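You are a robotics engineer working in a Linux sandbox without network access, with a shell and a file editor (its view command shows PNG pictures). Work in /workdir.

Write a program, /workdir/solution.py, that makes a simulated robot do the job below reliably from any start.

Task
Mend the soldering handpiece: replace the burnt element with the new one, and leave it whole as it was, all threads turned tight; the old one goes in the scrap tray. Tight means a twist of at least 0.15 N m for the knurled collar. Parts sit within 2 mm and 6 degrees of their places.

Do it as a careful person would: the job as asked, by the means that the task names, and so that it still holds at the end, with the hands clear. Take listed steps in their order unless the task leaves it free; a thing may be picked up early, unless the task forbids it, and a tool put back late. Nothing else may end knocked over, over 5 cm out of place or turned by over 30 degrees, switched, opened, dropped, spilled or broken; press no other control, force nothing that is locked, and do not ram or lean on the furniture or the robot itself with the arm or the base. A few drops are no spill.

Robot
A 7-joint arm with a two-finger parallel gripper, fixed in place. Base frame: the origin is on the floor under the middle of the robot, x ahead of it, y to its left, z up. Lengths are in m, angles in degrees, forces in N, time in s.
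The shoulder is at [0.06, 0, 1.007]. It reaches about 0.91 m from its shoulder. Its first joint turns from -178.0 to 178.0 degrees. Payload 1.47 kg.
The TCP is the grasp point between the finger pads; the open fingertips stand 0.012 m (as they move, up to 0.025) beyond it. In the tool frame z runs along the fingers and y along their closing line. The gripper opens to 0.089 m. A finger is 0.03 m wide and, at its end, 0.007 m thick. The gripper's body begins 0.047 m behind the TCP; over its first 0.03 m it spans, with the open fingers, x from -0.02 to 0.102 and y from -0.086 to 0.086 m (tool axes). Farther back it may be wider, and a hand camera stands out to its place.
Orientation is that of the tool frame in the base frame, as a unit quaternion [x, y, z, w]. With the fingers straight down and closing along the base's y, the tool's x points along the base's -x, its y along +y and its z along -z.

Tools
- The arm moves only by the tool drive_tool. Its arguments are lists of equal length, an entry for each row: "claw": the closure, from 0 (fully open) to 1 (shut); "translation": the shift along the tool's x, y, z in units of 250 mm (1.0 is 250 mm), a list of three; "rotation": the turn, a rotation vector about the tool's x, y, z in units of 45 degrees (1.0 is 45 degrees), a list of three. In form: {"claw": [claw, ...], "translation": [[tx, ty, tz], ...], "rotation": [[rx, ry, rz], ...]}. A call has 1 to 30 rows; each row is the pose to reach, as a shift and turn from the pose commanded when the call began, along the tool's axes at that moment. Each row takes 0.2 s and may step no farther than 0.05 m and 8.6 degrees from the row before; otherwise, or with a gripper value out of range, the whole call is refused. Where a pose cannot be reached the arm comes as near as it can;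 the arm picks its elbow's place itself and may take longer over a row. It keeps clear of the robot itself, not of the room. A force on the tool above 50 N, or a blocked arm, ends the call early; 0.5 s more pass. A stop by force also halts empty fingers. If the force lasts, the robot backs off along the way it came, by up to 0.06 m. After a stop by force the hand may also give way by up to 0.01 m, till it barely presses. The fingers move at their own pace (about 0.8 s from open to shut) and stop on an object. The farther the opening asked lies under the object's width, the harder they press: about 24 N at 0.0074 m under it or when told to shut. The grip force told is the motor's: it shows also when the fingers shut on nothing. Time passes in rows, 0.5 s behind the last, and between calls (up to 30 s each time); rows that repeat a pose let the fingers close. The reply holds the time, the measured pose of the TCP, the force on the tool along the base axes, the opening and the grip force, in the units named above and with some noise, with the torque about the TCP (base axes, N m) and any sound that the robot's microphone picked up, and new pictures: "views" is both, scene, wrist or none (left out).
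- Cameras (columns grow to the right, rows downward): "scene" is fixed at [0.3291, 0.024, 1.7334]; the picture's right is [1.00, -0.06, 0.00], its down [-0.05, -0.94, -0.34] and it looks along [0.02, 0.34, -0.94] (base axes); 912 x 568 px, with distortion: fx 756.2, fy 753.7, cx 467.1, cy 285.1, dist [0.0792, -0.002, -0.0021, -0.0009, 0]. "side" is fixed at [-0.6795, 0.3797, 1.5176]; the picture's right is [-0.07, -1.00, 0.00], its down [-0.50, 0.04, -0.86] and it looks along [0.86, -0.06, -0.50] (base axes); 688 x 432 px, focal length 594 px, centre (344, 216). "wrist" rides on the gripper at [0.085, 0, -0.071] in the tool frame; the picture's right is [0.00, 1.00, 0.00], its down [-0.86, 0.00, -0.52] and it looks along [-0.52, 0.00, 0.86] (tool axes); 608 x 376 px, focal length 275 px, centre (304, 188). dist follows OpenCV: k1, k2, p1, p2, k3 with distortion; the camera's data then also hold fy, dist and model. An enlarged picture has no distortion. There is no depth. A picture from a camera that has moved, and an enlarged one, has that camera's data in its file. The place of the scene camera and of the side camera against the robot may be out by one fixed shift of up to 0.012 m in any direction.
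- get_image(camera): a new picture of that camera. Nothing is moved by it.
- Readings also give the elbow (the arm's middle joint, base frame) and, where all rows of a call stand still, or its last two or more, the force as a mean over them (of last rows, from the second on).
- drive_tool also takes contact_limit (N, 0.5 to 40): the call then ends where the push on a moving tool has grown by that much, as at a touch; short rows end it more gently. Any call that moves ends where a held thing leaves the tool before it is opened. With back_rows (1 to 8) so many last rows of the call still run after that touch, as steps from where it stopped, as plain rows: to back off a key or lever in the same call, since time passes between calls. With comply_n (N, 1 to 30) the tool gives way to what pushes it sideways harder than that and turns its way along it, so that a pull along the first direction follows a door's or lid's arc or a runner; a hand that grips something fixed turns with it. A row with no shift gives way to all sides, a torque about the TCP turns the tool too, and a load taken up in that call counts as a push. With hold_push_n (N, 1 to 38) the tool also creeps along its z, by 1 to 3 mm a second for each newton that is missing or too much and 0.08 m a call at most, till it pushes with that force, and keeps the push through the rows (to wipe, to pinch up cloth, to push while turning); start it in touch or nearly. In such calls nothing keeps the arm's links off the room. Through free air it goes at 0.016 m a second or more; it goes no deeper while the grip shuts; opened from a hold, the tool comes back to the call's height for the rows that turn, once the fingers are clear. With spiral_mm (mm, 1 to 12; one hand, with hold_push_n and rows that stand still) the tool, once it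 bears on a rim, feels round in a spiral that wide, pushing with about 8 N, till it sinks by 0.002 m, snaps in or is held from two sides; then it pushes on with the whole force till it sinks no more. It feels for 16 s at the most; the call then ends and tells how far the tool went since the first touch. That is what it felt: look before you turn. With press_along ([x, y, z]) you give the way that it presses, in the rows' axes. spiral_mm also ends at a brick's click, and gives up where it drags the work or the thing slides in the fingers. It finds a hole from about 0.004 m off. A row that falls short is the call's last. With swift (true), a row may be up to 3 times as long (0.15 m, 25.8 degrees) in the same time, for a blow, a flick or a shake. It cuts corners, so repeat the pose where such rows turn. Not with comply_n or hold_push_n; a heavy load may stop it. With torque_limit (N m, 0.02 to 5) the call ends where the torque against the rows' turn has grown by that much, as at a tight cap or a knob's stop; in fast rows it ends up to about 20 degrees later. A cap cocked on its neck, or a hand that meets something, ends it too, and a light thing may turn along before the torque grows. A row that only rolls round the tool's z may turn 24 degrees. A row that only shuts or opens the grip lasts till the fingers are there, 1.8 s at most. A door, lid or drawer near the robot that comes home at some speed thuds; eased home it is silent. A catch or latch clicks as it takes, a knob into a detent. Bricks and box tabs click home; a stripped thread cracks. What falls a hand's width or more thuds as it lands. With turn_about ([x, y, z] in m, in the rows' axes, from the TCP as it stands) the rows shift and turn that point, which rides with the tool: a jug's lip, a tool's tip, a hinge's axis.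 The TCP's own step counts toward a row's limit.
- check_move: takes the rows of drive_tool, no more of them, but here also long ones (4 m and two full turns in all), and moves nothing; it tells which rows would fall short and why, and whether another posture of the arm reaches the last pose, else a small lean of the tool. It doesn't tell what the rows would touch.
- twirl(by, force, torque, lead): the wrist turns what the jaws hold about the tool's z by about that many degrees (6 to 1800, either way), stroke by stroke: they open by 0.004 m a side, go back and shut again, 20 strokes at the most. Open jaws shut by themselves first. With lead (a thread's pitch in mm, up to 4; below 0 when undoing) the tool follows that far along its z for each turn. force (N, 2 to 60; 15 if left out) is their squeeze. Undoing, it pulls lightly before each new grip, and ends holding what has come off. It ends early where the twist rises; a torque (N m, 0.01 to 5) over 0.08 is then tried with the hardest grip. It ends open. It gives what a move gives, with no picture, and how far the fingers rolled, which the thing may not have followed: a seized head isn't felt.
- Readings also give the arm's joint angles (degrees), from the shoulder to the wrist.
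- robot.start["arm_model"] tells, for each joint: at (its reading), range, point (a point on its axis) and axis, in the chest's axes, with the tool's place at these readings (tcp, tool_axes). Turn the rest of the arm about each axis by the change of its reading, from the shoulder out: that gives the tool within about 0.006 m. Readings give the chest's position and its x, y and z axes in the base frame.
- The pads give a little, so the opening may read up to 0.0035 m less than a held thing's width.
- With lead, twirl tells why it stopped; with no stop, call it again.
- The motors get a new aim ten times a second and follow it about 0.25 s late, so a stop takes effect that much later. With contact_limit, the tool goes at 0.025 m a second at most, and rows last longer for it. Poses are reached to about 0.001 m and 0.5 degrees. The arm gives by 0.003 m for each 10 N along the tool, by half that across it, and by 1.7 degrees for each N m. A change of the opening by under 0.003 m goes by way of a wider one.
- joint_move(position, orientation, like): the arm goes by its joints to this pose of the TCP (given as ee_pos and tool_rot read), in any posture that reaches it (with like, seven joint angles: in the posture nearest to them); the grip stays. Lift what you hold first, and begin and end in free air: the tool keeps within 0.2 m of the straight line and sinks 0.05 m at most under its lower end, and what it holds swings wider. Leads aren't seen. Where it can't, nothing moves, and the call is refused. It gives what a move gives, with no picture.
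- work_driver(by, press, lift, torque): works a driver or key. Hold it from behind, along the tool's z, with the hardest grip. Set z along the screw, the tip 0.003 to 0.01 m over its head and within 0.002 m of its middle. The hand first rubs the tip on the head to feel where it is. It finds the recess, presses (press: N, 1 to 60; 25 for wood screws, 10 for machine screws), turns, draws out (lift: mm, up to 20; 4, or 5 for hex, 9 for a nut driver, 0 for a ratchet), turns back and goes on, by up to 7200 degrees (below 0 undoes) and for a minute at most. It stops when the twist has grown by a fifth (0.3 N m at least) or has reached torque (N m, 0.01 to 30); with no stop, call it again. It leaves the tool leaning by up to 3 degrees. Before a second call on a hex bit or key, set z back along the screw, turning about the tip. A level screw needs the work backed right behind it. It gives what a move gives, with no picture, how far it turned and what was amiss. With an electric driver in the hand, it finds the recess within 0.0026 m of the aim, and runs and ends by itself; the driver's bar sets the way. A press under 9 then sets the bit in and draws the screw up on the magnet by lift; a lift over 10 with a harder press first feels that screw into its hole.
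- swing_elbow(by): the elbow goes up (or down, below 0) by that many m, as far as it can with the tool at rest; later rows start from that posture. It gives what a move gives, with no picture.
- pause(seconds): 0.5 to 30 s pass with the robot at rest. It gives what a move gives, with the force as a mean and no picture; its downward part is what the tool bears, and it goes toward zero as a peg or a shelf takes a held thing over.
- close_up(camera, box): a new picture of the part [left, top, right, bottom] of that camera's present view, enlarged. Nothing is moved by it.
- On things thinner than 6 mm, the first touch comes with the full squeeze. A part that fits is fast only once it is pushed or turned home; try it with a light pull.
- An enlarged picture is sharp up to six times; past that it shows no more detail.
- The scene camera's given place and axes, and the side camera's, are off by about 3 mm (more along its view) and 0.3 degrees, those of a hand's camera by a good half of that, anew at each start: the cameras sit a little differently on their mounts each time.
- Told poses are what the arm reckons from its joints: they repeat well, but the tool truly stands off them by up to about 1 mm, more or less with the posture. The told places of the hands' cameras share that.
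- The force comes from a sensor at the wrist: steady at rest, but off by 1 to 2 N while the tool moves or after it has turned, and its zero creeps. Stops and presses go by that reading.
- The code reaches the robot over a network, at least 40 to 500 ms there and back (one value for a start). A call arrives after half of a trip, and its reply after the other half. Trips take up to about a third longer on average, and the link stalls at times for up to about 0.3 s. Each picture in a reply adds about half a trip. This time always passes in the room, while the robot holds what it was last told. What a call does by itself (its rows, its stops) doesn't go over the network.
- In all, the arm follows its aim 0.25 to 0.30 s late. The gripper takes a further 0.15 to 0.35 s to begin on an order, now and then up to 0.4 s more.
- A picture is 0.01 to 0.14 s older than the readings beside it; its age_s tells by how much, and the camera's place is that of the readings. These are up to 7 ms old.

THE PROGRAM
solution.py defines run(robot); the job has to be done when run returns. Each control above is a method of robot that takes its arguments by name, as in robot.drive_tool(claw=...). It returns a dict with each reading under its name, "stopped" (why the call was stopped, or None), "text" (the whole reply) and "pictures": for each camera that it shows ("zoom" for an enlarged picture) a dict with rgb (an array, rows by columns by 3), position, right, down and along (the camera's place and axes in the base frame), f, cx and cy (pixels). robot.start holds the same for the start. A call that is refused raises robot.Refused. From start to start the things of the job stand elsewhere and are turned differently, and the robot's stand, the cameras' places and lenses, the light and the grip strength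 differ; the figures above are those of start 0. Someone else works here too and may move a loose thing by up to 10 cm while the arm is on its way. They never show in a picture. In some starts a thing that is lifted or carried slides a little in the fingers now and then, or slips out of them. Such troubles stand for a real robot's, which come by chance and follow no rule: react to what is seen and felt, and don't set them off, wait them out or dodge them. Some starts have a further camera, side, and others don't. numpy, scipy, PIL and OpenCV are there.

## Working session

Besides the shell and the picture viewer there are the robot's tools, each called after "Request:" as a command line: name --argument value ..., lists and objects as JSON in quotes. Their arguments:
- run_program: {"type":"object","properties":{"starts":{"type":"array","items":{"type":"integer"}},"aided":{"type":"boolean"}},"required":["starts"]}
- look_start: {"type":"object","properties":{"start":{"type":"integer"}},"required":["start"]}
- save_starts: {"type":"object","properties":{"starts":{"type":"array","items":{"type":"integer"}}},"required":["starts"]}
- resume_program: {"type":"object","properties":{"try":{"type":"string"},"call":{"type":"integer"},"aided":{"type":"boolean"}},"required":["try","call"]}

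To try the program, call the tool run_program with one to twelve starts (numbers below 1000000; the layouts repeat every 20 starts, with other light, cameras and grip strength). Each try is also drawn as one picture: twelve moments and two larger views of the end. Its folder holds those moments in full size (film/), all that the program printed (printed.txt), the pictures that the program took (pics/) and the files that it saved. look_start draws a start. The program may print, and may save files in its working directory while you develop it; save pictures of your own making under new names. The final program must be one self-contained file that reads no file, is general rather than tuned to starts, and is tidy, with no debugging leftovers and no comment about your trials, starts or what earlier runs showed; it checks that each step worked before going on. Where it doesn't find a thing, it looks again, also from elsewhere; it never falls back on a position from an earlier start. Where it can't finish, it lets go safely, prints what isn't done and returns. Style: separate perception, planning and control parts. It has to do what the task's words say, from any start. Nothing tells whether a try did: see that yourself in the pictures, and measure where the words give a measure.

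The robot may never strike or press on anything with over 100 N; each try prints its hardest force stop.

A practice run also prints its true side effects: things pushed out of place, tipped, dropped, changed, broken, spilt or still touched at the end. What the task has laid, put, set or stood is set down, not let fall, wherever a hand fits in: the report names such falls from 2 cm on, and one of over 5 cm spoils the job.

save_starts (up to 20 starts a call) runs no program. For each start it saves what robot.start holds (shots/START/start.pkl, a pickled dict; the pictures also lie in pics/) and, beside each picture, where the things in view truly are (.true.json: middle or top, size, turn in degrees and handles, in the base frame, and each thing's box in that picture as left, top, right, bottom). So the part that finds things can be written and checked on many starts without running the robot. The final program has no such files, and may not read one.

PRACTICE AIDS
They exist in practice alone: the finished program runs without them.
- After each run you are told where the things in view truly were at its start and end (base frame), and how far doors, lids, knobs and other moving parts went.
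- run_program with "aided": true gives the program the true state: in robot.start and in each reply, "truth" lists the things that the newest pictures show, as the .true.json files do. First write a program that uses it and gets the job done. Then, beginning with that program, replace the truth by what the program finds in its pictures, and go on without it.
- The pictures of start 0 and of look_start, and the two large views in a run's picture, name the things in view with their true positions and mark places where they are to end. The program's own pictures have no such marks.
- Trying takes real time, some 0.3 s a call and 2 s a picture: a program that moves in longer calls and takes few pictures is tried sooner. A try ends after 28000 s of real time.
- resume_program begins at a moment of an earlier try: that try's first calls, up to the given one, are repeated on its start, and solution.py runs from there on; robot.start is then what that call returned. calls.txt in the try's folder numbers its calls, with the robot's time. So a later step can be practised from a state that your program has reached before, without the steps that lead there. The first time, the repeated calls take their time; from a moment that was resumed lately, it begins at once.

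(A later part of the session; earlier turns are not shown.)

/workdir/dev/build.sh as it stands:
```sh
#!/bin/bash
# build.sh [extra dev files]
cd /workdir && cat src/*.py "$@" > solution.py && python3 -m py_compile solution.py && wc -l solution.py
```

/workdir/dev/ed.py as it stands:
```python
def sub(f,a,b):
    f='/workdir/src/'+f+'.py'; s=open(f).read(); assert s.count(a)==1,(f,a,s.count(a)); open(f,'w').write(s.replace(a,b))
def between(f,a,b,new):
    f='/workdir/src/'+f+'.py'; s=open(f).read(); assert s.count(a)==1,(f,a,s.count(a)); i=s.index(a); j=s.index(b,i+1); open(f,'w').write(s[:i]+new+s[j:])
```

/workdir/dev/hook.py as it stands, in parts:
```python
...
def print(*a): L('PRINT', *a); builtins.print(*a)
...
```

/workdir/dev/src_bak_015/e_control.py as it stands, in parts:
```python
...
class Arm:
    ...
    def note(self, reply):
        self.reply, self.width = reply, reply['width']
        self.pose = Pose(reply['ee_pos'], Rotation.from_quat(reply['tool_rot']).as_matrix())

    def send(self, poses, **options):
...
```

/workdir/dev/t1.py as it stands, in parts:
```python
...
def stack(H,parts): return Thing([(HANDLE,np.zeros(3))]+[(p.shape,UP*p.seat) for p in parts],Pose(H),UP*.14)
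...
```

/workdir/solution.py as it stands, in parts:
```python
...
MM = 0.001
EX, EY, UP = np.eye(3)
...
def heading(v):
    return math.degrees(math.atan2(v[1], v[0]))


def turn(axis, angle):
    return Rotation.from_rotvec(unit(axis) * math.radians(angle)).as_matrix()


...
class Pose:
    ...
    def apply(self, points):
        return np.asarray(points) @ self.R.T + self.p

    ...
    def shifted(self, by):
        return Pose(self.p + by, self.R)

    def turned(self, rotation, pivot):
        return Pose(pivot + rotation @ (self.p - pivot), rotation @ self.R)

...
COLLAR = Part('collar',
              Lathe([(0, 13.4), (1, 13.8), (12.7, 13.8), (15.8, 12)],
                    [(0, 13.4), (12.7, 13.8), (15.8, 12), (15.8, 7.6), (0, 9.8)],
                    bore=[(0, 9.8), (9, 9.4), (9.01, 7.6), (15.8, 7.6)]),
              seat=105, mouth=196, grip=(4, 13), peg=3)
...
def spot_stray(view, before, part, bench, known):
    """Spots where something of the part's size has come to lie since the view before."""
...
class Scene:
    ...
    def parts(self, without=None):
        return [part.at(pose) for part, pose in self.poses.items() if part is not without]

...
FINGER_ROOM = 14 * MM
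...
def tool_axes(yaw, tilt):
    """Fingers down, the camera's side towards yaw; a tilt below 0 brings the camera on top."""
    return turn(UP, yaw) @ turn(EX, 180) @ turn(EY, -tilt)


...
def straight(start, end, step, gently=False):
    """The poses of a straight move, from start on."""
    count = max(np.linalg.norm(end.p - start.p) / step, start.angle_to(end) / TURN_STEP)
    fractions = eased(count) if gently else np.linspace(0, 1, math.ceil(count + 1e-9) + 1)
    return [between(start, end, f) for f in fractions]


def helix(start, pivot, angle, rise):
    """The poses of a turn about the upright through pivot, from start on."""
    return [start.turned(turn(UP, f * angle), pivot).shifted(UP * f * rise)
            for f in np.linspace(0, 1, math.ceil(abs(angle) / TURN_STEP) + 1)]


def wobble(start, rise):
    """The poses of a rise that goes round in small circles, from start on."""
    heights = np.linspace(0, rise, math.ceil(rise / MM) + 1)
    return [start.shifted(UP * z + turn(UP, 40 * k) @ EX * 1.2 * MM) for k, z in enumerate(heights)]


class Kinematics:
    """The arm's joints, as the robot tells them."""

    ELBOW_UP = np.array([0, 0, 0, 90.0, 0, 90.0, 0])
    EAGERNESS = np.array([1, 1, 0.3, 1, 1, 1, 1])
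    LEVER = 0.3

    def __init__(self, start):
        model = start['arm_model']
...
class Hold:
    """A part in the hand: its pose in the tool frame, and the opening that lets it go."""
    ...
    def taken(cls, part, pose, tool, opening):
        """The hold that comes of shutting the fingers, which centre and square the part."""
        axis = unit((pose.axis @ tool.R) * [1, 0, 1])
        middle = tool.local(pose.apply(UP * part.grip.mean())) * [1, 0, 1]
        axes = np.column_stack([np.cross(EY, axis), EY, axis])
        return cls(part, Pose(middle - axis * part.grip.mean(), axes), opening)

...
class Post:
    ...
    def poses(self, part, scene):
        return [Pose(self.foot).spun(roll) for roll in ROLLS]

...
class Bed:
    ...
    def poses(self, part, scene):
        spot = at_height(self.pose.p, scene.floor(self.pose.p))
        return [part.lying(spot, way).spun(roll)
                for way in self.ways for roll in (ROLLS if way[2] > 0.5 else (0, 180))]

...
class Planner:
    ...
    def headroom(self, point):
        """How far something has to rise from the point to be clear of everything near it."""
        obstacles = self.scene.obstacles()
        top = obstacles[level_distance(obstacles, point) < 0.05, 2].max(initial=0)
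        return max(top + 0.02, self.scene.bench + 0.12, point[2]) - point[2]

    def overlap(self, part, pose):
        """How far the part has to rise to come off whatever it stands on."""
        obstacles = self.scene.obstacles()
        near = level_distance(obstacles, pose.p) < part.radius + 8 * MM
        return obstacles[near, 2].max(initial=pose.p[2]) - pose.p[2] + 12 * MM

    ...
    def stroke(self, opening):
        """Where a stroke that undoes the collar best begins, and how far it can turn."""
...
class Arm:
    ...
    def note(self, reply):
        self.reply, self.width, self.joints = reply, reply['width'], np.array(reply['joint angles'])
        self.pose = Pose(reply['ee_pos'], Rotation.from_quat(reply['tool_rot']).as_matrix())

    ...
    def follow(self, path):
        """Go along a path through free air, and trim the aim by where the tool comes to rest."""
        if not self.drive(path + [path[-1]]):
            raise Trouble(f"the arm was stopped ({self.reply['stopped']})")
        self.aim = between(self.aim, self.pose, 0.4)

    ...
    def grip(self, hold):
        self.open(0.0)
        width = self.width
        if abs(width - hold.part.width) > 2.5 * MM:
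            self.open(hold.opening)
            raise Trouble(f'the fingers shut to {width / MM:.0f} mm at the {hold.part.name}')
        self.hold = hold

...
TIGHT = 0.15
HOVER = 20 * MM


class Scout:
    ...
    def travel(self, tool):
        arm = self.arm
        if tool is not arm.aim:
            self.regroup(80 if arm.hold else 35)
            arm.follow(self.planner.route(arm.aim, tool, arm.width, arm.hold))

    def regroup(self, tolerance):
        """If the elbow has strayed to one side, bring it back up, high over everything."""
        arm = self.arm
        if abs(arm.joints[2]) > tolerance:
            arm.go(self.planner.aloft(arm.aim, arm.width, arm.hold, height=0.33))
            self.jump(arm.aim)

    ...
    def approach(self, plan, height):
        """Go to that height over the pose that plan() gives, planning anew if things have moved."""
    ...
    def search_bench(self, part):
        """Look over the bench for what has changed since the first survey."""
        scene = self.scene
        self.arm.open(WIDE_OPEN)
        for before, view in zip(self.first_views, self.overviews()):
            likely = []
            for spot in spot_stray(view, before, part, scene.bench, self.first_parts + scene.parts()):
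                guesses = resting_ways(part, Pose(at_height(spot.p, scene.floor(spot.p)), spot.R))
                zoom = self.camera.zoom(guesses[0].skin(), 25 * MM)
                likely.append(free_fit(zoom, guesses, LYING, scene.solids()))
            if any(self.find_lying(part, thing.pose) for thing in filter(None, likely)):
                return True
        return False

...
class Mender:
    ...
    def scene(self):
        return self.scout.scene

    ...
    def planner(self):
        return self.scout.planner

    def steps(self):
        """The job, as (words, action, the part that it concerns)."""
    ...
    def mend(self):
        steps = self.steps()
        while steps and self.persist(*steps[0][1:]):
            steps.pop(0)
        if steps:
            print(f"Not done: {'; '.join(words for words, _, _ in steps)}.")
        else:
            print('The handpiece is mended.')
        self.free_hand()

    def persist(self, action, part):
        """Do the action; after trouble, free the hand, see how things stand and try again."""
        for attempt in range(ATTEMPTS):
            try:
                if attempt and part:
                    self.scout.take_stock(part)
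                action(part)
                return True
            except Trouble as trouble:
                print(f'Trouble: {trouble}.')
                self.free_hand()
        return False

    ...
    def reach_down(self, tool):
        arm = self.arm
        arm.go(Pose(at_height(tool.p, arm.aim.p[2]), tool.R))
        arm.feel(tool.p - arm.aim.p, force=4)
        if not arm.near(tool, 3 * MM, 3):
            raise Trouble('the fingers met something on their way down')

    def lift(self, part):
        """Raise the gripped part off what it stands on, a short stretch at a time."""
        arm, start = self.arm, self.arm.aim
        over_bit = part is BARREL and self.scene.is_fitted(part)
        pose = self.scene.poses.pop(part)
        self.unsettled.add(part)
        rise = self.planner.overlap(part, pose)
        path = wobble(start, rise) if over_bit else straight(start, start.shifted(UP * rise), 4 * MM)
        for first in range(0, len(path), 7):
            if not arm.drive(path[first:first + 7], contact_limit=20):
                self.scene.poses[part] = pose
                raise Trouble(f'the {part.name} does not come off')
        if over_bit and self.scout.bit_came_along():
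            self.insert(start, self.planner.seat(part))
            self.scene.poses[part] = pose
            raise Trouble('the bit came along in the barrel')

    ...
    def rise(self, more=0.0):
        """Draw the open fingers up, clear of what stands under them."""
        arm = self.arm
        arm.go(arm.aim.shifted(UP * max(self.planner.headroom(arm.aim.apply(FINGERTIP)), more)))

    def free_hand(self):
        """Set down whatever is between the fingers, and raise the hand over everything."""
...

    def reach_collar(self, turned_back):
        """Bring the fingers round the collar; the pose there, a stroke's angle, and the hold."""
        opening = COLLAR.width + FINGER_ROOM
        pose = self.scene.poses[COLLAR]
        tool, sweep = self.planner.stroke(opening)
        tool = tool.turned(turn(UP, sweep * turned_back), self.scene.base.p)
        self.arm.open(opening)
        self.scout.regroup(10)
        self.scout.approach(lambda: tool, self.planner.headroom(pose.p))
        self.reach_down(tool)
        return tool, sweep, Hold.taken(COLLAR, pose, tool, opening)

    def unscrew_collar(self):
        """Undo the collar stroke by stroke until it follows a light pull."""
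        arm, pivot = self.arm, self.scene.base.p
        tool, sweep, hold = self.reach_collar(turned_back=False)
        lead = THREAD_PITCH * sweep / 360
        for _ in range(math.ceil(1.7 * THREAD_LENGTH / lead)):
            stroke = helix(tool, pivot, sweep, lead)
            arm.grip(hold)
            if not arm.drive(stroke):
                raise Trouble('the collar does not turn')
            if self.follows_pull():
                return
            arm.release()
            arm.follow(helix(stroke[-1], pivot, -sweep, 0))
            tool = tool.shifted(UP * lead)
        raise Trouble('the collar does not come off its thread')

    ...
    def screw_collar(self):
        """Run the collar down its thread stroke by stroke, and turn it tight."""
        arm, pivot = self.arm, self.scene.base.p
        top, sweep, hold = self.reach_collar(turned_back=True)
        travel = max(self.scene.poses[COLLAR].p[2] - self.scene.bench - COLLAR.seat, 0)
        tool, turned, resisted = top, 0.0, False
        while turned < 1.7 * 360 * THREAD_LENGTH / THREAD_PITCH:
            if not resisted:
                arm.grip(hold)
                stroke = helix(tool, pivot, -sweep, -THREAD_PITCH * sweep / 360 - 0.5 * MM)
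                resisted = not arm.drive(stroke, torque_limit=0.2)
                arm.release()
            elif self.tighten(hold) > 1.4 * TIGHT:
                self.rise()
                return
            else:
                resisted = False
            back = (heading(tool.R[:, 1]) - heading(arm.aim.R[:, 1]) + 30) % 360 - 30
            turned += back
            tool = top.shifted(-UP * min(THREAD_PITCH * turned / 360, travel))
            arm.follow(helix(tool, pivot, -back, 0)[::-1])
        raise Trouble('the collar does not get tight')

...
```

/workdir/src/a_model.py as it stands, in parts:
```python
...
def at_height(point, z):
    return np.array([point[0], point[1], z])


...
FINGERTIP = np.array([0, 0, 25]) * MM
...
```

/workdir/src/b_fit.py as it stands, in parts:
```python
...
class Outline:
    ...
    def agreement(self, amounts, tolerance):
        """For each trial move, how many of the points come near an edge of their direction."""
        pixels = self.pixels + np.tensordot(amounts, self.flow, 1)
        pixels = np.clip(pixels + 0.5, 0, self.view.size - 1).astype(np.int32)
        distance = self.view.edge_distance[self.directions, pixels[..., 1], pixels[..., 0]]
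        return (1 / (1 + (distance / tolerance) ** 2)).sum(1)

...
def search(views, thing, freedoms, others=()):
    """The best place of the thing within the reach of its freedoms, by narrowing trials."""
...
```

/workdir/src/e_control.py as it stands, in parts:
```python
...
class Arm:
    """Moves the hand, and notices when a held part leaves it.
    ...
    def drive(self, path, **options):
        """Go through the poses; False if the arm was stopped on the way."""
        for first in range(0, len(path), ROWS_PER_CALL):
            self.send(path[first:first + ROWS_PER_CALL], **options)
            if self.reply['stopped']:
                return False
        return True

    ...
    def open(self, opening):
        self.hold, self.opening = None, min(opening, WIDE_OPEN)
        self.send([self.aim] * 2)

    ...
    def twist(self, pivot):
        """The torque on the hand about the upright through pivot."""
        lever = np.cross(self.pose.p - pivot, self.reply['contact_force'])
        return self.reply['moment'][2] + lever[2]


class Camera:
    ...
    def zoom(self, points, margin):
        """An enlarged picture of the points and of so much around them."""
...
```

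```bash
cd /workdir && cat > dev/jq.py <<'E'
import re,glob,sys,numpy as np
for run in sorted(sum([glob.glob(f'/workdir/runs/{p}*') for p in sys.argv[1:]],[])):
    Q={'un':[], 'sc':[], 'all':[]}; F=0; mode=None
    for l in open(run+'/log.txt'):
        if '>> ' in l: mode={'unscrew_collar':'un','screw_collar':'sc','tighten':'sc'}.get(l.split('>> ')[1].split()[0])
        m=re.search(r' F (\[.*?\]).* q \[(.*?)\]',l)
        if m:
            q=list(map(int,m.group(2).split())); Q['all'].append(q); F=max(F,np.linalg.norm(eval(m.group(1))))
            if mode: Q[mode].append(q)
    print(run[-11:],'F%.0f'%F,*['%s j1 %d..%d j3 %d..%d'%(k,*[f(np.array(v)[:,j]) for j in (0,2) for f in (min,max)]) for k,v in Q.items() if v])
E
python3 dev/jq.py 021 019
```

```text
019_start25 F7 un j1 78..86 j3 -24..-7 sc j1 51..75 j3 -31..5 all j1 35..95 j3 -46..27
019_start28 F7 un j1 46..64 j3 7..20 sc j1 39..64 j3 4..14 all j1 18..100 j3 -62..43
019_start31 F9 un j1 52..74 j3 -17..1 sc j1 47..74 j3 -17..-1 all j1 16..99 j3 -49..37
019_start32 F5 un j1 4..91 j3 -38..62 sc j1 26..115 j3 -64..24 all j1 4..115 j3 -64..62
021_start20 F8 un j1 38..64 j3 -9..21 sc j1 39..56 j3 -3..13 all j1 16..82 j3 -41..38
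021_start21 F8 un j1 51..75 j3 -18..1 sc j1 49..73 j3 -18..-3 all j1 16..75 j3 -46..38
021_start22 F6 un j1 0..94 j3 -33..62 sc j1 18..112 j3 -64..27 all j1 0..112 j3 -64..62
021_start38 F7 un j1 49..69 j3 -9..16 sc j1 5..65 j3 -15..52 all j1 5..118 j3 -56..53
021_start43 F10 un j1 11..88 j3 -33..67 sc j1 16..110 j3 -64..40 all j1 11..110 j3 -64..67
021_start47 F6 un j1 46..62 j3 2..13 sc j1 42..63 j3 -25..6 all j1 22..80 j3 -43..41
021_start50 F12 un j1 30..173 j3 -117..28 sc j1 17..51 j3 -2..23 all j1 17..175 j3 -117..37
021_start59 F11 un j1 40..65 j3 -5..24 sc j1 6..46 j3 1..53 all j1 6..94 j3 -37..53
```

```bash
cd /workdir && python3 - <<'E'
exec(open('dev/ed.py').read())
between('f_job','    def reach_collar(self, turned_back):','    def unscrew_collar(self):','''    def begin_strokes(self, turned_back):
        """Bring the fingers round the collar; the pose there, a stroke's angle, and the hold."""
        opening = COLLAR.width + FINGER_ROOM
        tool, sweep = self.planner.stroke(opening)
        tool = tool.turned(turn(UP, sweep * turned_back), self.scene.base.p)
        self.arm.open(opening)
        self.reach_collar(tool)
        return tool, sweep, Hold.taken(COLLAR, self.scene.poses[COLLAR], tool, opening)

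    def reach_collar(self, tool):
        self.scout.regroup(10)
        self.scout.approach(lambda: tool, self.planner.headroom(self.scene.poses[COLLAR].p))
        self.reach_down(tool)

    def swing_back(self, path):
        """Take the open fingers back round the collar; come at it anew if the elbow has strayed."""
        self.arm.follow(path)
        if self.arm.elbow_aside > FAR_ASIDE:
            self.rise()
            self.reach_collar(path[-1])

''')
sub('f_job','self.reach_collar(turned_back=False)','self.begin_strokes(turned_back=False)')
sub('f_job','self.reach_collar(turned_back=True)','self.begin_strokes(turned_back=True)')
sub('f_job','arm.follow(helix(stroke[-1], pivot, -sweep, 0))','self.swing_back(helix(stroke[-1], pivot, -sweep, 0))')
sub('f_job','arm.follow(helix(tool, pivot, -back, 0)[::-1])','self.swing_back(helix(tool, pivot, -back, 0)[::-1])')
sub('f_job','self.regroup(80 if arm.hold else 35)','self.regroup(FAR_ASIDE if arm.hold else 35)')
sub('f_job','if abs(arm.joints[2]) > tolerance:','if arm.elbow_aside > tolerance:')
sub('f_job','HOVER = 20 * MM\n','HOVER = 20 * MM\nFAR_ASIDE = 80\n')
sub('e_control','''        self.reply, self.width, self.joints = reply, reply['width'], np.array(reply['joint angles'])
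''','''        self.reply, self.width = reply, reply['width']
        self.elbow_aside = abs(reply['joint angles'][2])
''')
sub('f_job','''        """Raise the gripped part off what it stands on, a short stretch at a time."""''','''        """Raise the gripped part off what it stands on.

        Fingers that lose a sleeve shut on what was inside it, so the grip is checked all the way.
        """''')
E
bash dev/build.sh; awk 'length>100{print FILENAME":"FNR": "$0}' src/*.py; python3 -m pyflakes solution.py 2>&1 | head -3; python3 - <<'E'
import re,ast,collections
s=open('/workdir/solution.py').read(); c=collections.Counter(re.findall(r'[A-Za-z_]\w*',s)); t=ast.parse(s)
names={n.name for n in ast.walk(t) if isinstance(n,(ast.FunctionDef,ast.ClassDef))}|{n.id for n in ast.walk(t) if isinstance(n,ast.Name) and isinstance(n.ctx,ast.Store)}|{n.attr for n in ast.walk(t) if isinstance(n,ast.Attribute) and isinstance(n.ctx,ast.Store)}
loads={n.id for n in ast.walk(t) if isinstance(n,ast.Name) and isinstance(n.ctx,ast.Load)}|{n.attr for n in ast.walk(t) if isinstance(n,ast.Attribute) and isinstance(n.ctx,ast.Load)}
print('unused',names-loads)
for f in ast.walk(t):
    if isinstance(f,ast.FunctionDef):
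        st={n.id for n in ast.walk(f) if isinstance(n,ast.Name) and isinstance(n.ctx,ast.Store)}|{a.arg for a in f.args.args}; ld={n.id for n in ast.walk(f) if isinstance(n,ast.Name) and isinstance(n.ctx,ast.Load)}
        u=st-ld-{'_','self'}
        if u: print(f.name,u)
E
```

```text
2031 solution.py
src/a_model.py:284:                 (52, 14.9), (67, 7.6), (67, 5.3)], bore=[(54.9, 0), (55, 4.7), (66, 4.7), (67, 5.3)])
src/b_fit.py:65:         slopes = np.stack([cv2.Sobel(planes, cv2.CV_32F, *d, scale=1 / 8) for d in ((1, 0), (0, 1))])
src/b_fit.py:186:         children = np.repeat(best, 20, 0) + chance.normal(size=(800, len(spread))) * spread @ modes.T
src/d_plan.py:415:             ways = [tool_axes(heading(thing.pose.axis) + yaw, tilt) for tilt in (-30, -15, 0, 15, 30)]
src/f_job.py:224:             for spot in spot_stray(view, before, part, scene.bench, self.first_parts + scene.parts()):
src/f_job.py:430:         tool = self.scout.approach(plan, self.planner.headroom(poses[part].apply(UP * part.grip[0])))
src/f_job.py:452:         path = wobble(start, rise) if over_bit else straight(start, start.shifted(UP * rise), 4 * MM)
python3.13: No module named pyflakes
unused {'run', '__matmul__', '__init__', '_'}
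poses {'scene', 'part'}
```

```bash
cd /workdir && python3 - <<'E'
exec(open('dev/ed.py').read())
sub('a_model','''(67, 7.6), (67, 5.3)], bore=[''','''(67, 7.6), (67, 5.3)],
               bore=[''')
sub('b_fit','''np.stack([cv2.Sobel(planes, cv2.CV_32F, *d, scale=1 / 8) for d in ((1, 0), (0, 1))])''','''np.stack([cv2.Sobel(planes, cv2.CV_32F, *way) for way in ((1, 0), (0, 1))]) / 8''')
sub('b_fit','''        children = np.repeat(best, 20, 0) + chance.normal(size=(800, len(spread))) * spread @ modes.T
        trials = np.vstack([best, np.clip(children, -1.1, 1.1)])''','''        scatter = chance.normal(size=(800, len(spread))) * spread @ modes.T
        trials = np.vstack([best, np.clip(np.repeat(best, 20, 0) + scatter, -1.1, 1.1)])''')
sub('d_plan','''            ways = [tool_axes(heading(thing.pose.axis) + yaw, tilt) for tilt in (-30, -15, 0, 15, 30)]''','''            ways = [tool_axes(heading(thing.pose.axis) + yaw, tilt) for tilt in range(-30, 31, 15)]''')
sub('f_job','''            likely = []
            for spot in spot_stray(view, before, part, scene.bench, self.first_parts + scene.parts()):''','''            likely, known = [], self.first_parts + scene.parts()
            for spot in spot_stray(view, before, part, scene.bench, known):''')
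sub('f_job','''        tool = self.scout.approach(plan, self.planner.headroom(poses[part].apply(UP * part.grip[0])))
''','''        height = self.planner.headroom(poses[part].apply(UP * part.grip[0]))
        tool = self.scout.approach(plan, height)
''')
sub('f_job','''        rise = self.planner.overlap(part, pose)
        path = wobble(start, rise) if over_bit else straight(start, start.shifted(UP * rise), 4 * MM)
''','''        end = start.shifted(UP * self.planner.overlap(part, pose))
        path = wobble(start, end) if over_bit else straight(start, end, 4 * MM)
''')
between('d_plan','def wobble(start, rise):','class Kinematics:','''def wobble(start, end):
    """The poses of a rise that goes round in small circles, from start on."""
    return [pose.shifted(turn(UP, 40 * k) @ EX * 1.2 * MM)
            for k, pose in enumerate(straight(start, end, MM))]


''')
between('f_job','''        while steps and self.persist''','    def persist(self','''        try:
            while steps and self.persist(*steps[0][1:]):
                steps.pop(0)
        finally:
            left = '; '.join(words for words, _, _ in steps)
            print(f'Not done: {left}.' if steps else 'The handpiece is mended.')
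            self.free_hand()

''')
E
sed -i 's/trials/samples/g; s/each trial move/each sampled move/' src/b_fit.py; grep -n -i 'trial\|debug\|earlier\|start [0-9]' src/*.py; bash dev/build.sh; awk 'length>100' solution.py; cp solution.py dev/solution_v1.py
```

```text
2033 solution.py
```

Request:
run_program --starts '[1004,1106,1209,1312,1414,1515,1616,1717,1813,1911]'

```text
start 1004: the program ran to its end; ended at 1069 s after 471 calls; force stops 0; side effects: none; picture: runs/022_start1004/film.png
truly, at the start (base frame, m): copper soldering bit middle [0.286, 0.442, 0.91], turned -45.0 degrees; steel barrel middle [0.286, 0.442, 0.885], turned -45.0 degrees; new element middle [0.15, 0.484, 0.787], turned -47.0 degrees; knurled collar middle [0.286, 0.442, 0.853], turned -45.0 degrees; scrap top [0.412, 0.361, 0.744], turned -67.0 degrees; black peg rest middle [0.209, 0.538, 0.756], turned -47.0 degrees
truly, at the end (base frame, m): copper soldering bit middle [0.287, 0.442, 0.91], turned -12.0 degrees; steel barrel middle [0.286, 0.442, 0.885], turned -55.0 degrees; new element middle [0.286, 0.442, 0.875], turned -57.0 degrees; knurled collar middle [0.286, 0.442, 0.853], turned -90.0 degrees; burnt element middle [0.408, 0.36, 0.748], turned -179.0 degrees; scrap top [0.412, 0.361, 0.744], turned -67.0 degrees; scrap tray middle [0.412, 0.361, 0.754], turned -67.0 degrees; leaflet middle [0.476, 0.621, 0.873], turned -46.0 degrees; repaired tuner middle [0.579, 0.234, 0.749], turned -50.0 degrees; remote control middle [0.467, 0.12, 0.748], turned -41.0 degrees; black peg rest middle [0.208, 0.539, 0.756], turned -47.0 degrees; white return box inner wall middle [0.591, 0.102, 0.741], turned to -0.0 degrees (shut 90.0, open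 0.0); white return box wall top middle [0.612, 0.081, 0.741], turned to -0.0 degrees (shut 90.0, open 0.0)
truly, parts that move: white return box inner wall turns from 90 (shut) to 0 (open) degrees: -0 at the start, -0 to -0 on the way, -0 at the end; white return box wall top turns from 90 (shut) to 0 (open) degrees: -0 at the start, -0 to -0 on the way, -0 at the end; white return box front wall turns from 90 (shut) to 0 (open) degrees: -0 at the start, -0 to -0 on the way, -0 at the end; white return box left front ear turns from 90 (shut) to 0 (open) degrees: -0 at the start, -0 to -0 on the way, -0 at the end; white return box right front ear turns from 90 (shut) to 0 (open) degrees: -0 at the start, -0 to -0 on the way, -0 at the end
The handpiece is mended.

start 1106: the program ran to its end; ended at 1078 s after 428 calls; force stops 0; side effects: none; picture: runs/022_start1106/film.png
truly, at the start (base frame, m): copper soldering bit middle [0.392, 0.548, 0.91], turned -45.0 degrees; steel barrel middle [0.392, 0.548, 0.885], turned -45.0 degrees; new element middle [0.176, 0.585, 0.787], turned -67.0 degrees; knurled collar middle [0.392, 0.548, 0.853], turned -45.0 degrees; scrap top [0.512, 0.417, 0.744], turned -73.0 degrees
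truly, at the end (base frame, m): copper soldering bit middle [0.393, 0.548, 0.91], turned -105.0 degrees; steel barrel middle [0.393, 0.548, 0.885], turned -52.0 degrees; new element middle [0.392, 0.548, 0.875], turned -86.0 degrees; knurled collar middle [0.392, 0.548, 0.853], turned -79.0 degrees; burnt element middle [0.511, 0.42, 0.748], turned 95.0 degrees; scrap top [0.512, 0.417, 0.744], turned -73.0 degrees; scrap tray middle [0.512, 0.417, 0.754], turned -73.0 degrees; repaired tuner middle [0.685, 0.34, 0.749], turned -50.0 degrees; leaflet middle [0.598, 0.692, 0.873], turned -45.0 degrees; white return box inner wall middle [0.697, 0.208, 0.741], turned to -0.0 degrees (shut 90.0, open 0.0); white return box wall top middle [0.718, 0.187, 0.741], turned to -0.0 degrees (shut 90.0, open 0.0); white return box front wall middle [0.739, 0.166, 0.741], turned to -0.0 degrees (shut 90.0, open 0.0)
truly, parts that move: white return box inner wall turns from 90 (shut) to 0 (open) degrees: -0 at the start, -0 to -0 on the way, -0 at the end; white return box wall top turns from 90 (shut) to 0 (open) degrees: -0 at the start, -0 to -0 on the way, -0 at the end; white return box front wall turns from 90 (shut) to 0 (open) degrees: -0 at the start, -0 to -0 on the way, -0 at the end; white return box left front ear turns from 90 (shut) to 0 (open) degrees: -0 at the start, -0 to -0 on the way, -0 at the end; white return box right front ear turns from 90 (shut) to 0 (open) degrees: -0 at the start, -0 to -0 on the way, -0 at the end
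The handpiece is mended.

start 1209: the program ran to its end; ended at 1069 s after 454 calls; force stops 0; side effects: none; picture: runs/022_start1209/film.png
truly, at the start (base frame, m): copper soldering bit middle [0.428, 0.371, 0.91], turned -45.0 degrees; steel barrel middle [0.428, 0.371, 0.885], turned -45.0 degrees; new element middle [0.194, 0.367, 0.787], turned -52.0 degrees; knurled collar middle [0.428, 0.371, 0.853], turned -45.0 degrees; scrap top [0.343, 0.306, 0.744], turned -153.0 degrees; leaflet middle [0.625, 0.468, 0.873], turned -45.0 degrees; scrap tray middle [0.343, 0.306, 0.754], turned -153.0 degrees
truly, at the end (base frame, m): copper soldering bit middle [0.428, 0.371, 0.91], turned -53.0 degrees; steel barrel middle [0.428, 0.371, 0.885], turned -47.0 degrees; new element middle [0.428, 0.371, 0.875], turned -74.0 degrees; knurled collar middle [0.428, 0.371, 0.853], turned 50.0 degrees; burnt element middle [0.342, 0.305, 0.748], turned 33.0 degrees; scrap top [0.343, 0.306, 0.744], turned -153.0 degrees; scrap tray middle [0.343, 0.306, 0.754], turned -153.0 degrees; black peg rest middle [0.248, 0.419, 0.756], turned -53.0 degrees; leaflet middle [0.625, 0.468, 0.873], turned -45.0 degrees
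truly, parts that move: white return box inner wall turns from 90 (shut) to 0 (open) degrees: -0 at the start, -0 to -0 on the way, -0 at the end; white return box wall top turns from 90 (shut) to 0 (open) degrees: -0 at the start, -0 to -0 on the way, -0 at the end; white return box front wall turns from 90 (shut) to 0 (open) degrees: -0 at the start, -0 to -0 on the way, -0 at the end
The handpiece is mended.

start 1312: the program ran to its end; ended at 987 s after 416 calls; force stops 0; side effects: none; picture: runs/022_start1312/film.png
truly, at the start (base frame, m): copper soldering bit middle [0.428, 0.513, 0.91], turned -45.0 degrees; steel barrel middle [0.428, 0.513, 0.885], turned -45.0 degrees; new element middle [0.299, 0.495, 0.787], turned -14.0 degrees; knurled collar middle [0.428, 0.513, 0.853], turned -45.0 degrees; scrap top [0.526, 0.436, 0.744], turned -67.0 degrees
truly, at the end (base frame, m): copper soldering bit middle [0.428, 0.513, 0.91], turned 35.0 degrees; steel barrel middle [0.428, 0.513, 0.885], turned -58.0 degrees; new element middle [0.428, 0.513, 0.875], turned -25.0 degrees; knurled collar middle [0.428, 0.513, 0.853], turned -88.0 degrees; burnt element middle [0.534, 0.437, 0.748], turned -170.0 degrees; scrap top [0.526, 0.436, 0.744], turned -67.0 degrees; scrap tray middle [0.526, 0.436, 0.754], turned -67.0 degrees; leaflet middle [0.638, 0.627, 0.873], turned -43.0 degrees; repaired tuner middle [0.72, 0.305, 0.749], turned -50.0 degrees; remote control middle [0.608, 0.191, 0.748], turned -41.0 degrees; white return box inner wall middle [0.732, 0.173, 0.741], turned to -0.0 degrees (shut 90.0, open 0.0); black peg rest middle [0.318, 0.572, 0.756], turned -14.0 degrees; white return box wall top middle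 [0.753, 0.152, 0.741], turned to -0.0 degrees (shut 90.0, open 0.0)
truly, parts that move: white return box inner wall turns from 90 (shut) to 0 (open) degrees: -0 at the start, -0 to -0 on the way, -0 at the end; white return box wall top turns from 90 (shut) to 0 (open) degrees: -0 at the start, -0 to -0 on the way, -0 at the end; white return box front wall turns from 90 (shut) to 0 (open) degrees: -0 at the start, -0 to -0 on the way, -0 at the end; white return box left front ear turns from 90 (shut) to 0 (open) degrees: -0 at the start, -0 to -0 on the way, -0 at the end; white return box right front ear turns from 90 (shut) to 0 (open) degrees: -0 at the start, -0 to -0 on the way, -0 at the end
The handpiece is mended.

start 1414: the program ran to its end; ended at 1060 s after 490 calls; force stops 0; side effects: none; picture: runs/022_start1414/film.png
truly, at the start (base frame, m): copper soldering bit middle [0.357, 0.513, 0.91], turned -45.0 degrees; steel barrel middle [0.357, 0.513, 0.885], turned -45.0 degrees; new element middle [0.204, 0.509, 0.787], turned -54.0 degrees; knurled collar middle [0.357, 0.513, 0.853], turned -45.0 degrees; scrap top [0.371, 0.344, 0.744], turned -37.0 degrees; black peg rest middle [0.268, 0.556, 0.756], turned -54.0 degrees; scrap tray middle [0.371, 0.344, 0.754], turned -37.0 degrees
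truly, at the end (base frame, m): copper soldering bit middle [0.357, 0.513, 0.91], turned -7.0 degrees; steel barrel middle [0.357, 0.513, 0.885], turned -61.0 degrees; new element middle [0.357, 0.513, 0.875], turned -64.0 degrees; knurled collar middle [0.357, 0.513, 0.853], turned -108.0 degrees; burnt element middle [0.368, 0.343, 0.748], turned 137.0 degrees; scrap top [0.371, 0.344, 0.744], turned -37.0 degrees; scrap tray middle [0.371, 0.344, 0.754], turned -37.0 degrees; remote control middle [0.537, 0.191, 0.748], turned -41.0 degrees; black peg rest middle [0.268, 0.557, 0.756], turned -54.0 degrees; repaired tuner middle [0.649, 0.305, 0.749], turned -50.0 degrees; leaflet middle [0.576, 0.654, 0.873], turned -46.0 degrees; white return box inner wall middle [0.662, 0.173, 0.741], turned to -0.0 degrees (shut 90.0, open 0.0)
truly, parts that move: white return box inner wall turns from 90 (shut) to 0 (open) degrees: -0 at the start, -0 to -0 on the way, -0 at the end; white return box wall top turns from 90 (shut) to 0 (open) degrees: -0 at the start, -0 to -0 on the way, -0 at the end; white return box front wall turns from 90 (shut) to 0 (open) degrees: -0 at the start, -0 to -0 on the way, -0 at the end; white return box left front ear turns from 90 (shut) to 0 (open) degrees: -0 at the start, -0 to -0 on the way, -0 at the end; white return box right front ear turns from 90 (shut) to 0 (open) degrees: -0 at the start, -0 to -0 on the way, -0 at the end
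The handpiece is mended.

start 1515: the program ran to its end; ended at 925 s after 406 calls; force stops 0; side effects: none; picture: runs/022_start1515/film.png
truly, at the start (base frame, m): copper soldering bit middle [0.499, 0.442, 0.91], turned -45.0 degrees; steel barrel middle [0.499, 0.442, 0.885], turned -45.0 degrees; new element middle [0.361, 0.43, 0.787], turned -43.0 degrees; knurled collar middle [0.499, 0.442, 0.853], turned -45.0 degrees; scrap top [0.576, 0.378, 0.744], turned -14.0 degrees
truly, at the end (base frame, m): copper soldering bit middle [0.498, 0.442, 0.91], turned -28.0 degrees; steel barrel middle [0.498, 0.442, 0.885], turned -47.0 degrees; new element middle [0.499, 0.442, 0.875], turned -53.0 degrees; knurled collar middle [0.499, 0.442, 0.853], turned -105.0 degrees; burnt element middle [0.574, 0.378, 0.748], turned 90.0 degrees; scrap top [0.576, 0.378, 0.744], turned -14.0 degrees; scrap tray middle [0.576, 0.378, 0.754], turned -14.0 degrees; leaflet middle [0.657, 0.58, 0.873], turned -45.0 degrees; repaired tuner middle [0.791, 0.234, 0.749], turned -50.0 degrees; remote control middle [0.679, 0.12, 0.748], turned -41.0 degrees; black peg rest middle [0.416, 0.489, 0.756], turned -43.0 degrees; white return box inner wall middle [0.803, 0.102, 0.741], turned to -0.0 degrees (shut 90.0, open 0.0)
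truly, parts that move: white return box inner wall turns from 90 (shut) to 0 (open) degrees: -0 at the start, -0 to -0 on the way, -0 at the end; white return box wall top turns from 90 (shut) to 0 (open) degrees: -0 at the start, -0 to -0 on the way, -0 at the end; white return box front wall turns from 90 (shut) to 0 (open) degrees: -0 at the start, -0 to -0 on the way, -0 at the end; white return box left front ear turns from 90 (shut) to 0 (open) degrees: -0 at the start, -0 to -0 on the way, -0 at the end; white return box right front ear turns from 90 (shut) to 0 (open) degrees: -0 at the start, -0 to -0 on the way, -0 at the end
The handpiece is mended.

start 1616: the program ran to its end; ended at 993 s after 470 calls; force stops 0; side effects: none; picture: runs/022_start1616/film.png
truly, at the start (base frame, m): copper soldering bit middle [0.357, 0.513, 0.91], turned -45.0 degrees; steel barrel middle [0.357, 0.513, 0.885], turned -45.0 degrees; new element middle [0.12, 0.521, 0.787], turned -61.0 degrees; knurled collar middle [0.357, 0.513, 0.853], turned -45.0 degrees; scrap top [0.461, 0.383, 0.744], turned -133.0 degrees; remote control middle [0.537, 0.191, 0.748], turned -41.0 degrees; scrap tray middle [0.461, 0.383, 0.754], turned -133.0 degrees
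truly, at the end (base frame, m): copper soldering bit middle [0.357, 0.512, 0.91], turned -27.0 degrees; steel barrel middle [0.357, 0.513, 0.885], turned -49.0 degrees; new element middle [0.357, 0.513, 0.875], turned -80.0 degrees; knurled collar middle [0.357, 0.513, 0.853], turned -97.0 degrees; burnt element middle [0.457, 0.386, 0.748], turned 45.0 degrees; scrap top [0.461, 0.383, 0.744], turned -133.0 degrees; scrap tray middle [0.461, 0.383, 0.754], turned -133.0 degrees; repaired tuner middle [0.649, 0.305, 0.749], turned -50.0 degrees; remote control middle [0.537, 0.191, 0.748], turned -41.0 degrees; leaflet middle [0.527, 0.682, 0.873], turned -43.0 degrees; white return box inner wall middle [0.662, 0.173, 0.741], turned to -0.0 degrees (shut 90.0, open 0.0); white return box wall top middle [0.682, 0.152, 0.741], turned to -0.0 degrees (shut 90.0, open 0.0); black peg rest middle [0.189, 0.56, 0.756], turned -61.0 degrees
truly, parts that move: white return box inner wall turns from 90 (shut) to 0 (open) degrees: -0 at the start, -0 to -0 on the way, -0 at the end; white return box wall top turns from 90 (shut) to 0 (open) degrees: -0 at the start, -0 to -0 on the way, -0 at the end; white return box front wall turns from 90 (shut) to 0 (open) degrees: -0 at the start, -0 to -0 on the way, -0 at the end; white return box left front ear turns from 90 (shut) to 0 (open) degrees: -0 at the start, -0 to -0 on the way, -0 at the end; white return box right front ear turns from 90 (shut) to 0 (open) degrees: -0 at the start, -0 to -0 on the way, -0 at the end
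The handpiece is mended.

start 1717: the program ran to its end; ended at 1091 s after 447 calls; force stops 0; side effects: none; picture: runs/022_start1717/film.png
truly, at the start (base frame, m): copper soldering bit middle [0.392, 0.407, 0.91], turned -45.0 degrees; steel barrel middle [0.392, 0.407, 0.885], turned -45.0 degrees; new element middle [0.163, 0.429, 0.787], turned -72.0 degrees; knurled collar middle [0.392, 0.407, 0.853], turned -45.0 degrees; scrap top [0.396, 0.258, 0.744], turned -30.0 degrees; remote control middle [0.573, 0.085, 0.748], turned -41.0 degrees
truly, at the end (base frame, m): copper soldering bit middle [0.393, 0.407, 0.91], turned -79.0 degrees; steel barrel middle [0.393, 0.407, 0.885], turned -40.0 degrees; new element middle [0.392, 0.407, 0.875], turned -102.0 degrees; knurled collar middle [0.392, 0.407, 0.853], turned 136.0 degrees; burnt element middle [0.39, 0.254, 0.748], turned -140.0 degrees; scrap top [0.396, 0.258, 0.744], turned -30.0 degrees; scrap tray middle [0.396, 0.258, 0.754], turned -30.0 degrees; remote control middle [0.573, 0.085, 0.748], turned -41.0 degrees; black peg rest middle [0.239, 0.455, 0.756], turned -71.0 degrees; repaired tuner middle [0.685, 0.199, 0.749], turned -50.0 degrees; leaflet middle [0.589, 0.579, 0.873], turned -47.0 degrees
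truly, parts that move: white return box inner wall turns from 90 (shut) to 0 (open) degrees: -0 at the start, -0 to -0 on the way, -0 at the end; white return box wall top turns from 90 (shut) to 0 (open) degrees: -0 at the start, -0 to -0 on the way, -0 at the end; white return box front wall turns from 90 (shut) to 0 (open) degrees: -0 at the start, -0 to -0 on the way, -0 at the end; white return box right front ear turns from 90 (shut) to 0 (open) degrees: -0 at the start, -0 to -0 on the way, -0 at the end; white return box left front ear turns from 90 (shut) to 0 (open) degrees: -0 at the start, -0 to -0 on the way, -0 at the end
The handpiece is mended.

start 1813: the program ran to its end; ended at 1007 s after 473 calls; force stops 0; side effects: none; picture: runs/022_start1813/film.png
truly, at the start (base frame, m): copper soldering bit middle [0.392, 0.477, 0.91], turned -45.0 degrees; steel barrel middle [0.392, 0.477, 0.885], turned -45.0 degrees; new element middle [0.228, 0.447, 0.787], turned -37.0 degrees; knurled collar middle [0.392, 0.477, 0.853], turned -45.0 degrees; scrap top [0.506, 0.404, 0.744], turned -32.0 degrees; black peg rest middle [0.276, 0.511, 0.756], turned -37.0 degrees
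truly, at the end (base frame, m): copper soldering bit middle [0.392, 0.478, 0.91], turned -38.0 degrees; steel barrel middle [0.392, 0.478, 0.885], turned -51.0 degrees; new element middle [0.392, 0.477, 0.875], turned -58.0 degrees; knurled collar middle [0.392, 0.477, 0.853], turned -106.0 degrees; burnt element middle [0.508, 0.404, 0.748], turned -12.0 degrees; scrap top [0.506, 0.404, 0.744], turned -32.0 degrees; scrap tray middle [0.506, 0.404, 0.754], turned -32.0 degrees; leaflet middle [0.559, 0.629, 0.873], turned -48.0 degrees; repaired tuner middle [0.685, 0.27, 0.749], turned -50.0 degrees; remote control middle [0.573, 0.156, 0.748], turned -41.0 degrees; white return box inner wall middle [0.697, 0.137, 0.741], turned to -0.0 degrees (shut 90.0, open 0.0); black peg rest middle [0.277, 0.511, 0.756], turned -37.0 degrees; white return box wall top middle [0.718, 0.117, 0.741], turned to -0.0 degrees (shut 90.0, open 0.0)
truly, parts that move: white return box inner wall turns from 90 (shut) to 0 (open) degrees: -0 at the start, -0 to -0 on the way, -0 at the end; white return box wall top turns from 90 (shut) to 0 (open) degrees: -0 at the start, -0 to -0 on the way, -0 at the end; white return box front wall turns from 90 (shut) to 0 (open) degrees: -0 at the start, -0 to -0 on the way, -0 at the end; white return box left front ear turns from 90 (shut) to 0 (open) degrees: -0 at the start, -0 to -0 on the way, -0 at the end; white return box right front ear turns from 90 (shut) to 0 (open) degrees: -0 at the start, -0 to -0 on the way, -0 at the end
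The handpiece is mended.

start 1911: the program ran to its end; ended at 1146 s after 449 calls; force stops 0; side effects: none; picture: runs/022_start1911/film.png
truly, at the start (base frame, m): copper soldering bit middle [0.428, 0.442, 0.91], turned -45.0 degrees; steel barrel middle [0.428, 0.442, 0.885], turned -45.0 degrees; new element middle [0.24, 0.404, 0.787], turned -42.0 degrees; knurled collar middle [0.428, 0.442, 0.853], turned -45.0 degrees; scrap top [0.43, 0.275, 0.744], turned -81.0 degrees; scrap tray middle [0.43, 0.275, 0.754], turned -81.0 degrees; black peg rest middle [0.294, 0.463, 0.756], turned -42.0 degrees
truly, at the end (base frame, m): copper soldering bit middle [0.428, 0.442, 0.91], turned -5.0 degrees; steel barrel middle [0.428, 0.442, 0.885], turned -49.0 degrees; new element middle [0.428, 0.442, 0.875], turned -63.0 degrees; knurled collar middle [0.428, 0.442, 0.853], turned -32.0 degrees; burnt element middle [0.43, 0.275, 0.748], turned 95.0 degrees; scrap top [0.43, 0.275, 0.744], turned -81.0 degrees; scrap tray middle [0.43, 0.275, 0.754], turned -81.0 degrees; remote control middle [0.608, 0.12, 0.748], turned -41.0 degrees; black peg rest middle [0.293, 0.464, 0.756], turned -43.0 degrees; repaired tuner middle [0.72, 0.234, 0.749], turned -50.0 degrees; leaflet middle [0.579, 0.599, 0.873], turned -46.0 degrees
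truly, parts that move: white return box inner wall turns from 90 (shut) to 0 (open) degrees: -0 at the start, -0 to -0 on the way, -0 at the end; white return box wall top turns from 90 (shut) to 0 (open) degrees: -0 at the start, -0 to -0 on the way, -0 at the end; white return box front wall turns from 90 (shut) to 0 (open) degrees: -0 at the start, -0 to -0 on the way, -0 at the end; white return box right front ear turns from 90 (shut) to 0 (open) degrees: -0 at the start, -0 to -0 on the way, -0 at the end; white return box left front ear turns from 90 (shut) to 0 (open) degrees: -0 at the start, -0 to -0 on the way, -0 at the end
The handpiece is mended.
```

```bash
cd /workdir; cat dev/x_break.py; tail -32 runs/022_start1004/calls.txt | cut -c1-120 | head -14; ls runs/022_start1004/pics | tail -22 | tr '\n' ' '; python3 - <<'E'
import glob,cv2,numpy as np
ims=[]
for r in sorted(glob.glob('/workdir/runs/022_*')):
    z=sorted(glob.glob(r+'/pics/*zoom.png'))
    im=cv2.imread(z[-4] if len(z)>=4 else z[0]); im=cv2.resize(im,(304,188),interpolation=cv2.INTER_AREA); cv2.putText(im,r[-4:],(3,14),0,.5,(0,255,255)); ims.append(im)
ims+= [ims[0]*0]*2
cv2.imwrite('/workdir/m.png',np.vstack([np.hstack(ims[i:i+4]) for i in (0,4,8)]))
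E
```

```text
def _after():
    m = _S['Mender']; arm = m.arm; pivot = m.scene.base.p
    tool, sweep, hold = m.reach_collar(False); t0 = arm.twist(pivot); arm.grip(hold); ts = []
    for _ in range(14):
        arm.drive(helix(arm.aim, pivot, 0.7, 0)); ts.append(arm.twist(pivot) - t0)
    print('BREAK', np.round(ts, 2)); arm.release(); m.rise()
_S['after'] = _after
440 994.0 s drive_tool
441 995.1 s drive_tool
442 996.5 s drive_tool
443 997.6 s drive_tool
444 998.8 s drive_tool
445 999.9 s drive_tool
446 1001.0 s drive_tool
447 1002.1 s drive_tool
448 1004.1 s drive_tool
449 1006.9 s drive_tool
450 1007.1 s close_up
451 1011.9 s drive_tool
452 1013.5 s joint_move
453 1020.8 s drive_tool
381_zoom.json 381_zoom.png 386_wrist.json 386_wrist.png 502_zoom.json 502_zoom.png 507_zoom.json 507_zoom.png 510_wrist.json 510_wrist.png 512_wrist.json 512_wrist.png 514_wrist.json 514_wrist.png 516_wrist.json 516_wrist.png 518_wrist.json 518_wrist.png 520_zoom.json 520_zoom.png 522_zoom.json 522_zoom.png 
```

View /workdir/m.png

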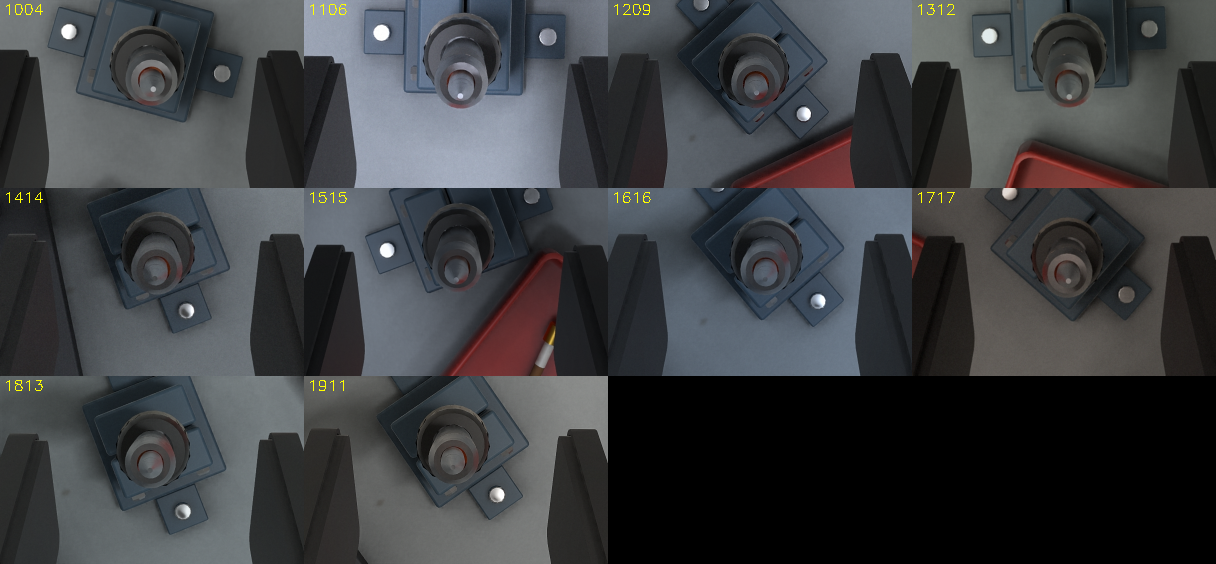

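```bash
cd /workdir && cat > dev/x_undo.py <<'E'


def run(robot):
    arm = Arm(robot)
    tip = arm.pose.apply(FINGERTIP)
    pivot = at_height(tip, 0.74)
    arm.open(COLLAR.width + FINGER_ROOM)
    print('tip', tip.round(4), 'width', arm.width)
    zero = arm.twist(pivot); arm.open(0.0); ts = []
    for _ in range(24):
        arm.drive(helix(arm.aim, pivot, 1.5, 0)); ts.append(arm.twist(pivot) - zero)
    arm.open(COLLAR.width + FINGER_ROOM)
    print('undo twist', np.round(ts, 2).tolist(), 'zero after', round(arm.twist(pivot) - zero, 2))
E
bash dev/build.sh dev/x_undo.py; for r in 1004 1515; do tail -40 runs/022_start$r/calls.txt | grep -B3 -m1 close_up; done
```

```text
2046 solution.py
447 1002.1 s drive_tool
448 1004.1 s drive_tool
449 1006.9 s drive_tool
450 1007.1 s close_up
383 866.3 s drive_tool
384 869.6 s drive_tool
385 872.2 s drive_tool
386 872.3 s close_up
```

Request:
resume_program --try "022_start1004" --call 448

```text
start 1004: the program ran to its end; ended at 1037 s after 27 calls; force stops 0; side effects: none; picture: runs/023_start1004/film.png
truly, at the start (base frame, m): copper soldering bit middle [0.286, 0.442, 0.91], turned -45.0 degrees; steel barrel middle [0.286, 0.442, 0.885], turned -45.0 degrees; new element middle [0.15, 0.484, 0.787], turned -47.0 degrees; knurled collar middle [0.286, 0.442, 0.853], turned -45.0 degrees; scrap top [0.412, 0.361, 0.744], turned -67.0 degrees; black peg rest middle [0.209, 0.538, 0.756], turned -47.0 degrees
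truly, at the end (base frame, m): copper soldering bit middle [0.287, 0.442, 0.91], turned -12.0 degrees; steel barrel middle [0.286, 0.442, 0.885], turned -53.0 degrees; new element middle [0.286, 0.442, 0.875], turned -57.0 degrees; knurled collar middle [0.286, 0.442, 0.853], turned -84.0 degrees; burnt element middle [0.408, 0.36, 0.748], turned -179.0 degrees; scrap top [0.412, 0.361, 0.744], turned -67.0 degrees; black peg rest middle [0.208, 0.539, 0.756], turned -47.0 degrees; scrap tray middle [0.412, 0.361, 0.754], turned -67.0 degrees; leaflet middle [0.476, 0.621, 0.873], turned -46.0 degrees; repaired tuner middle [0.579, 0.234, 0.749], turned -50.0 degrees; remote control middle [0.467, 0.12, 0.748], turned -41.0 degrees
truly, parts that move: white return box inner wall turns from 90 (shut) to 0 (open) degrees: -0 at the start, -0 to -0 on the way, -0 at the end; white return box wall top turns from 90 (shut) to 0 (open) degrees: -0 at the start, -0 to -0 on the way, -0 at the end; white return box front wall turns from 90 (shut) to 0 (open) degrees: -0 at the start, -0 to -0 on the way, -0 at the end; white return box left front ear turns from 90 (shut) to 0 (open) degrees: -0 at the start, -0 to -0 on the way, -0 at the end; white return box right front ear turns from 90 (shut) to 0 (open) degrees: -0 at the start, -0 to -0 on the way, -0 at the end
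tip [0.2888 0.4408 0.8494] width 0.0418
undo twist [-0.17, -0.19, -0.17, -0.17, -0.17, -0.21, -0.16, -0.08, -0.1, -0.21, -0.2, -0.16, -0.23, -0.24, -0.2, -0.28, -0.25, -0.19, -0.27, -0.25, -0.2, -0.23, -0.19, -0.12] zero after 0.09
```

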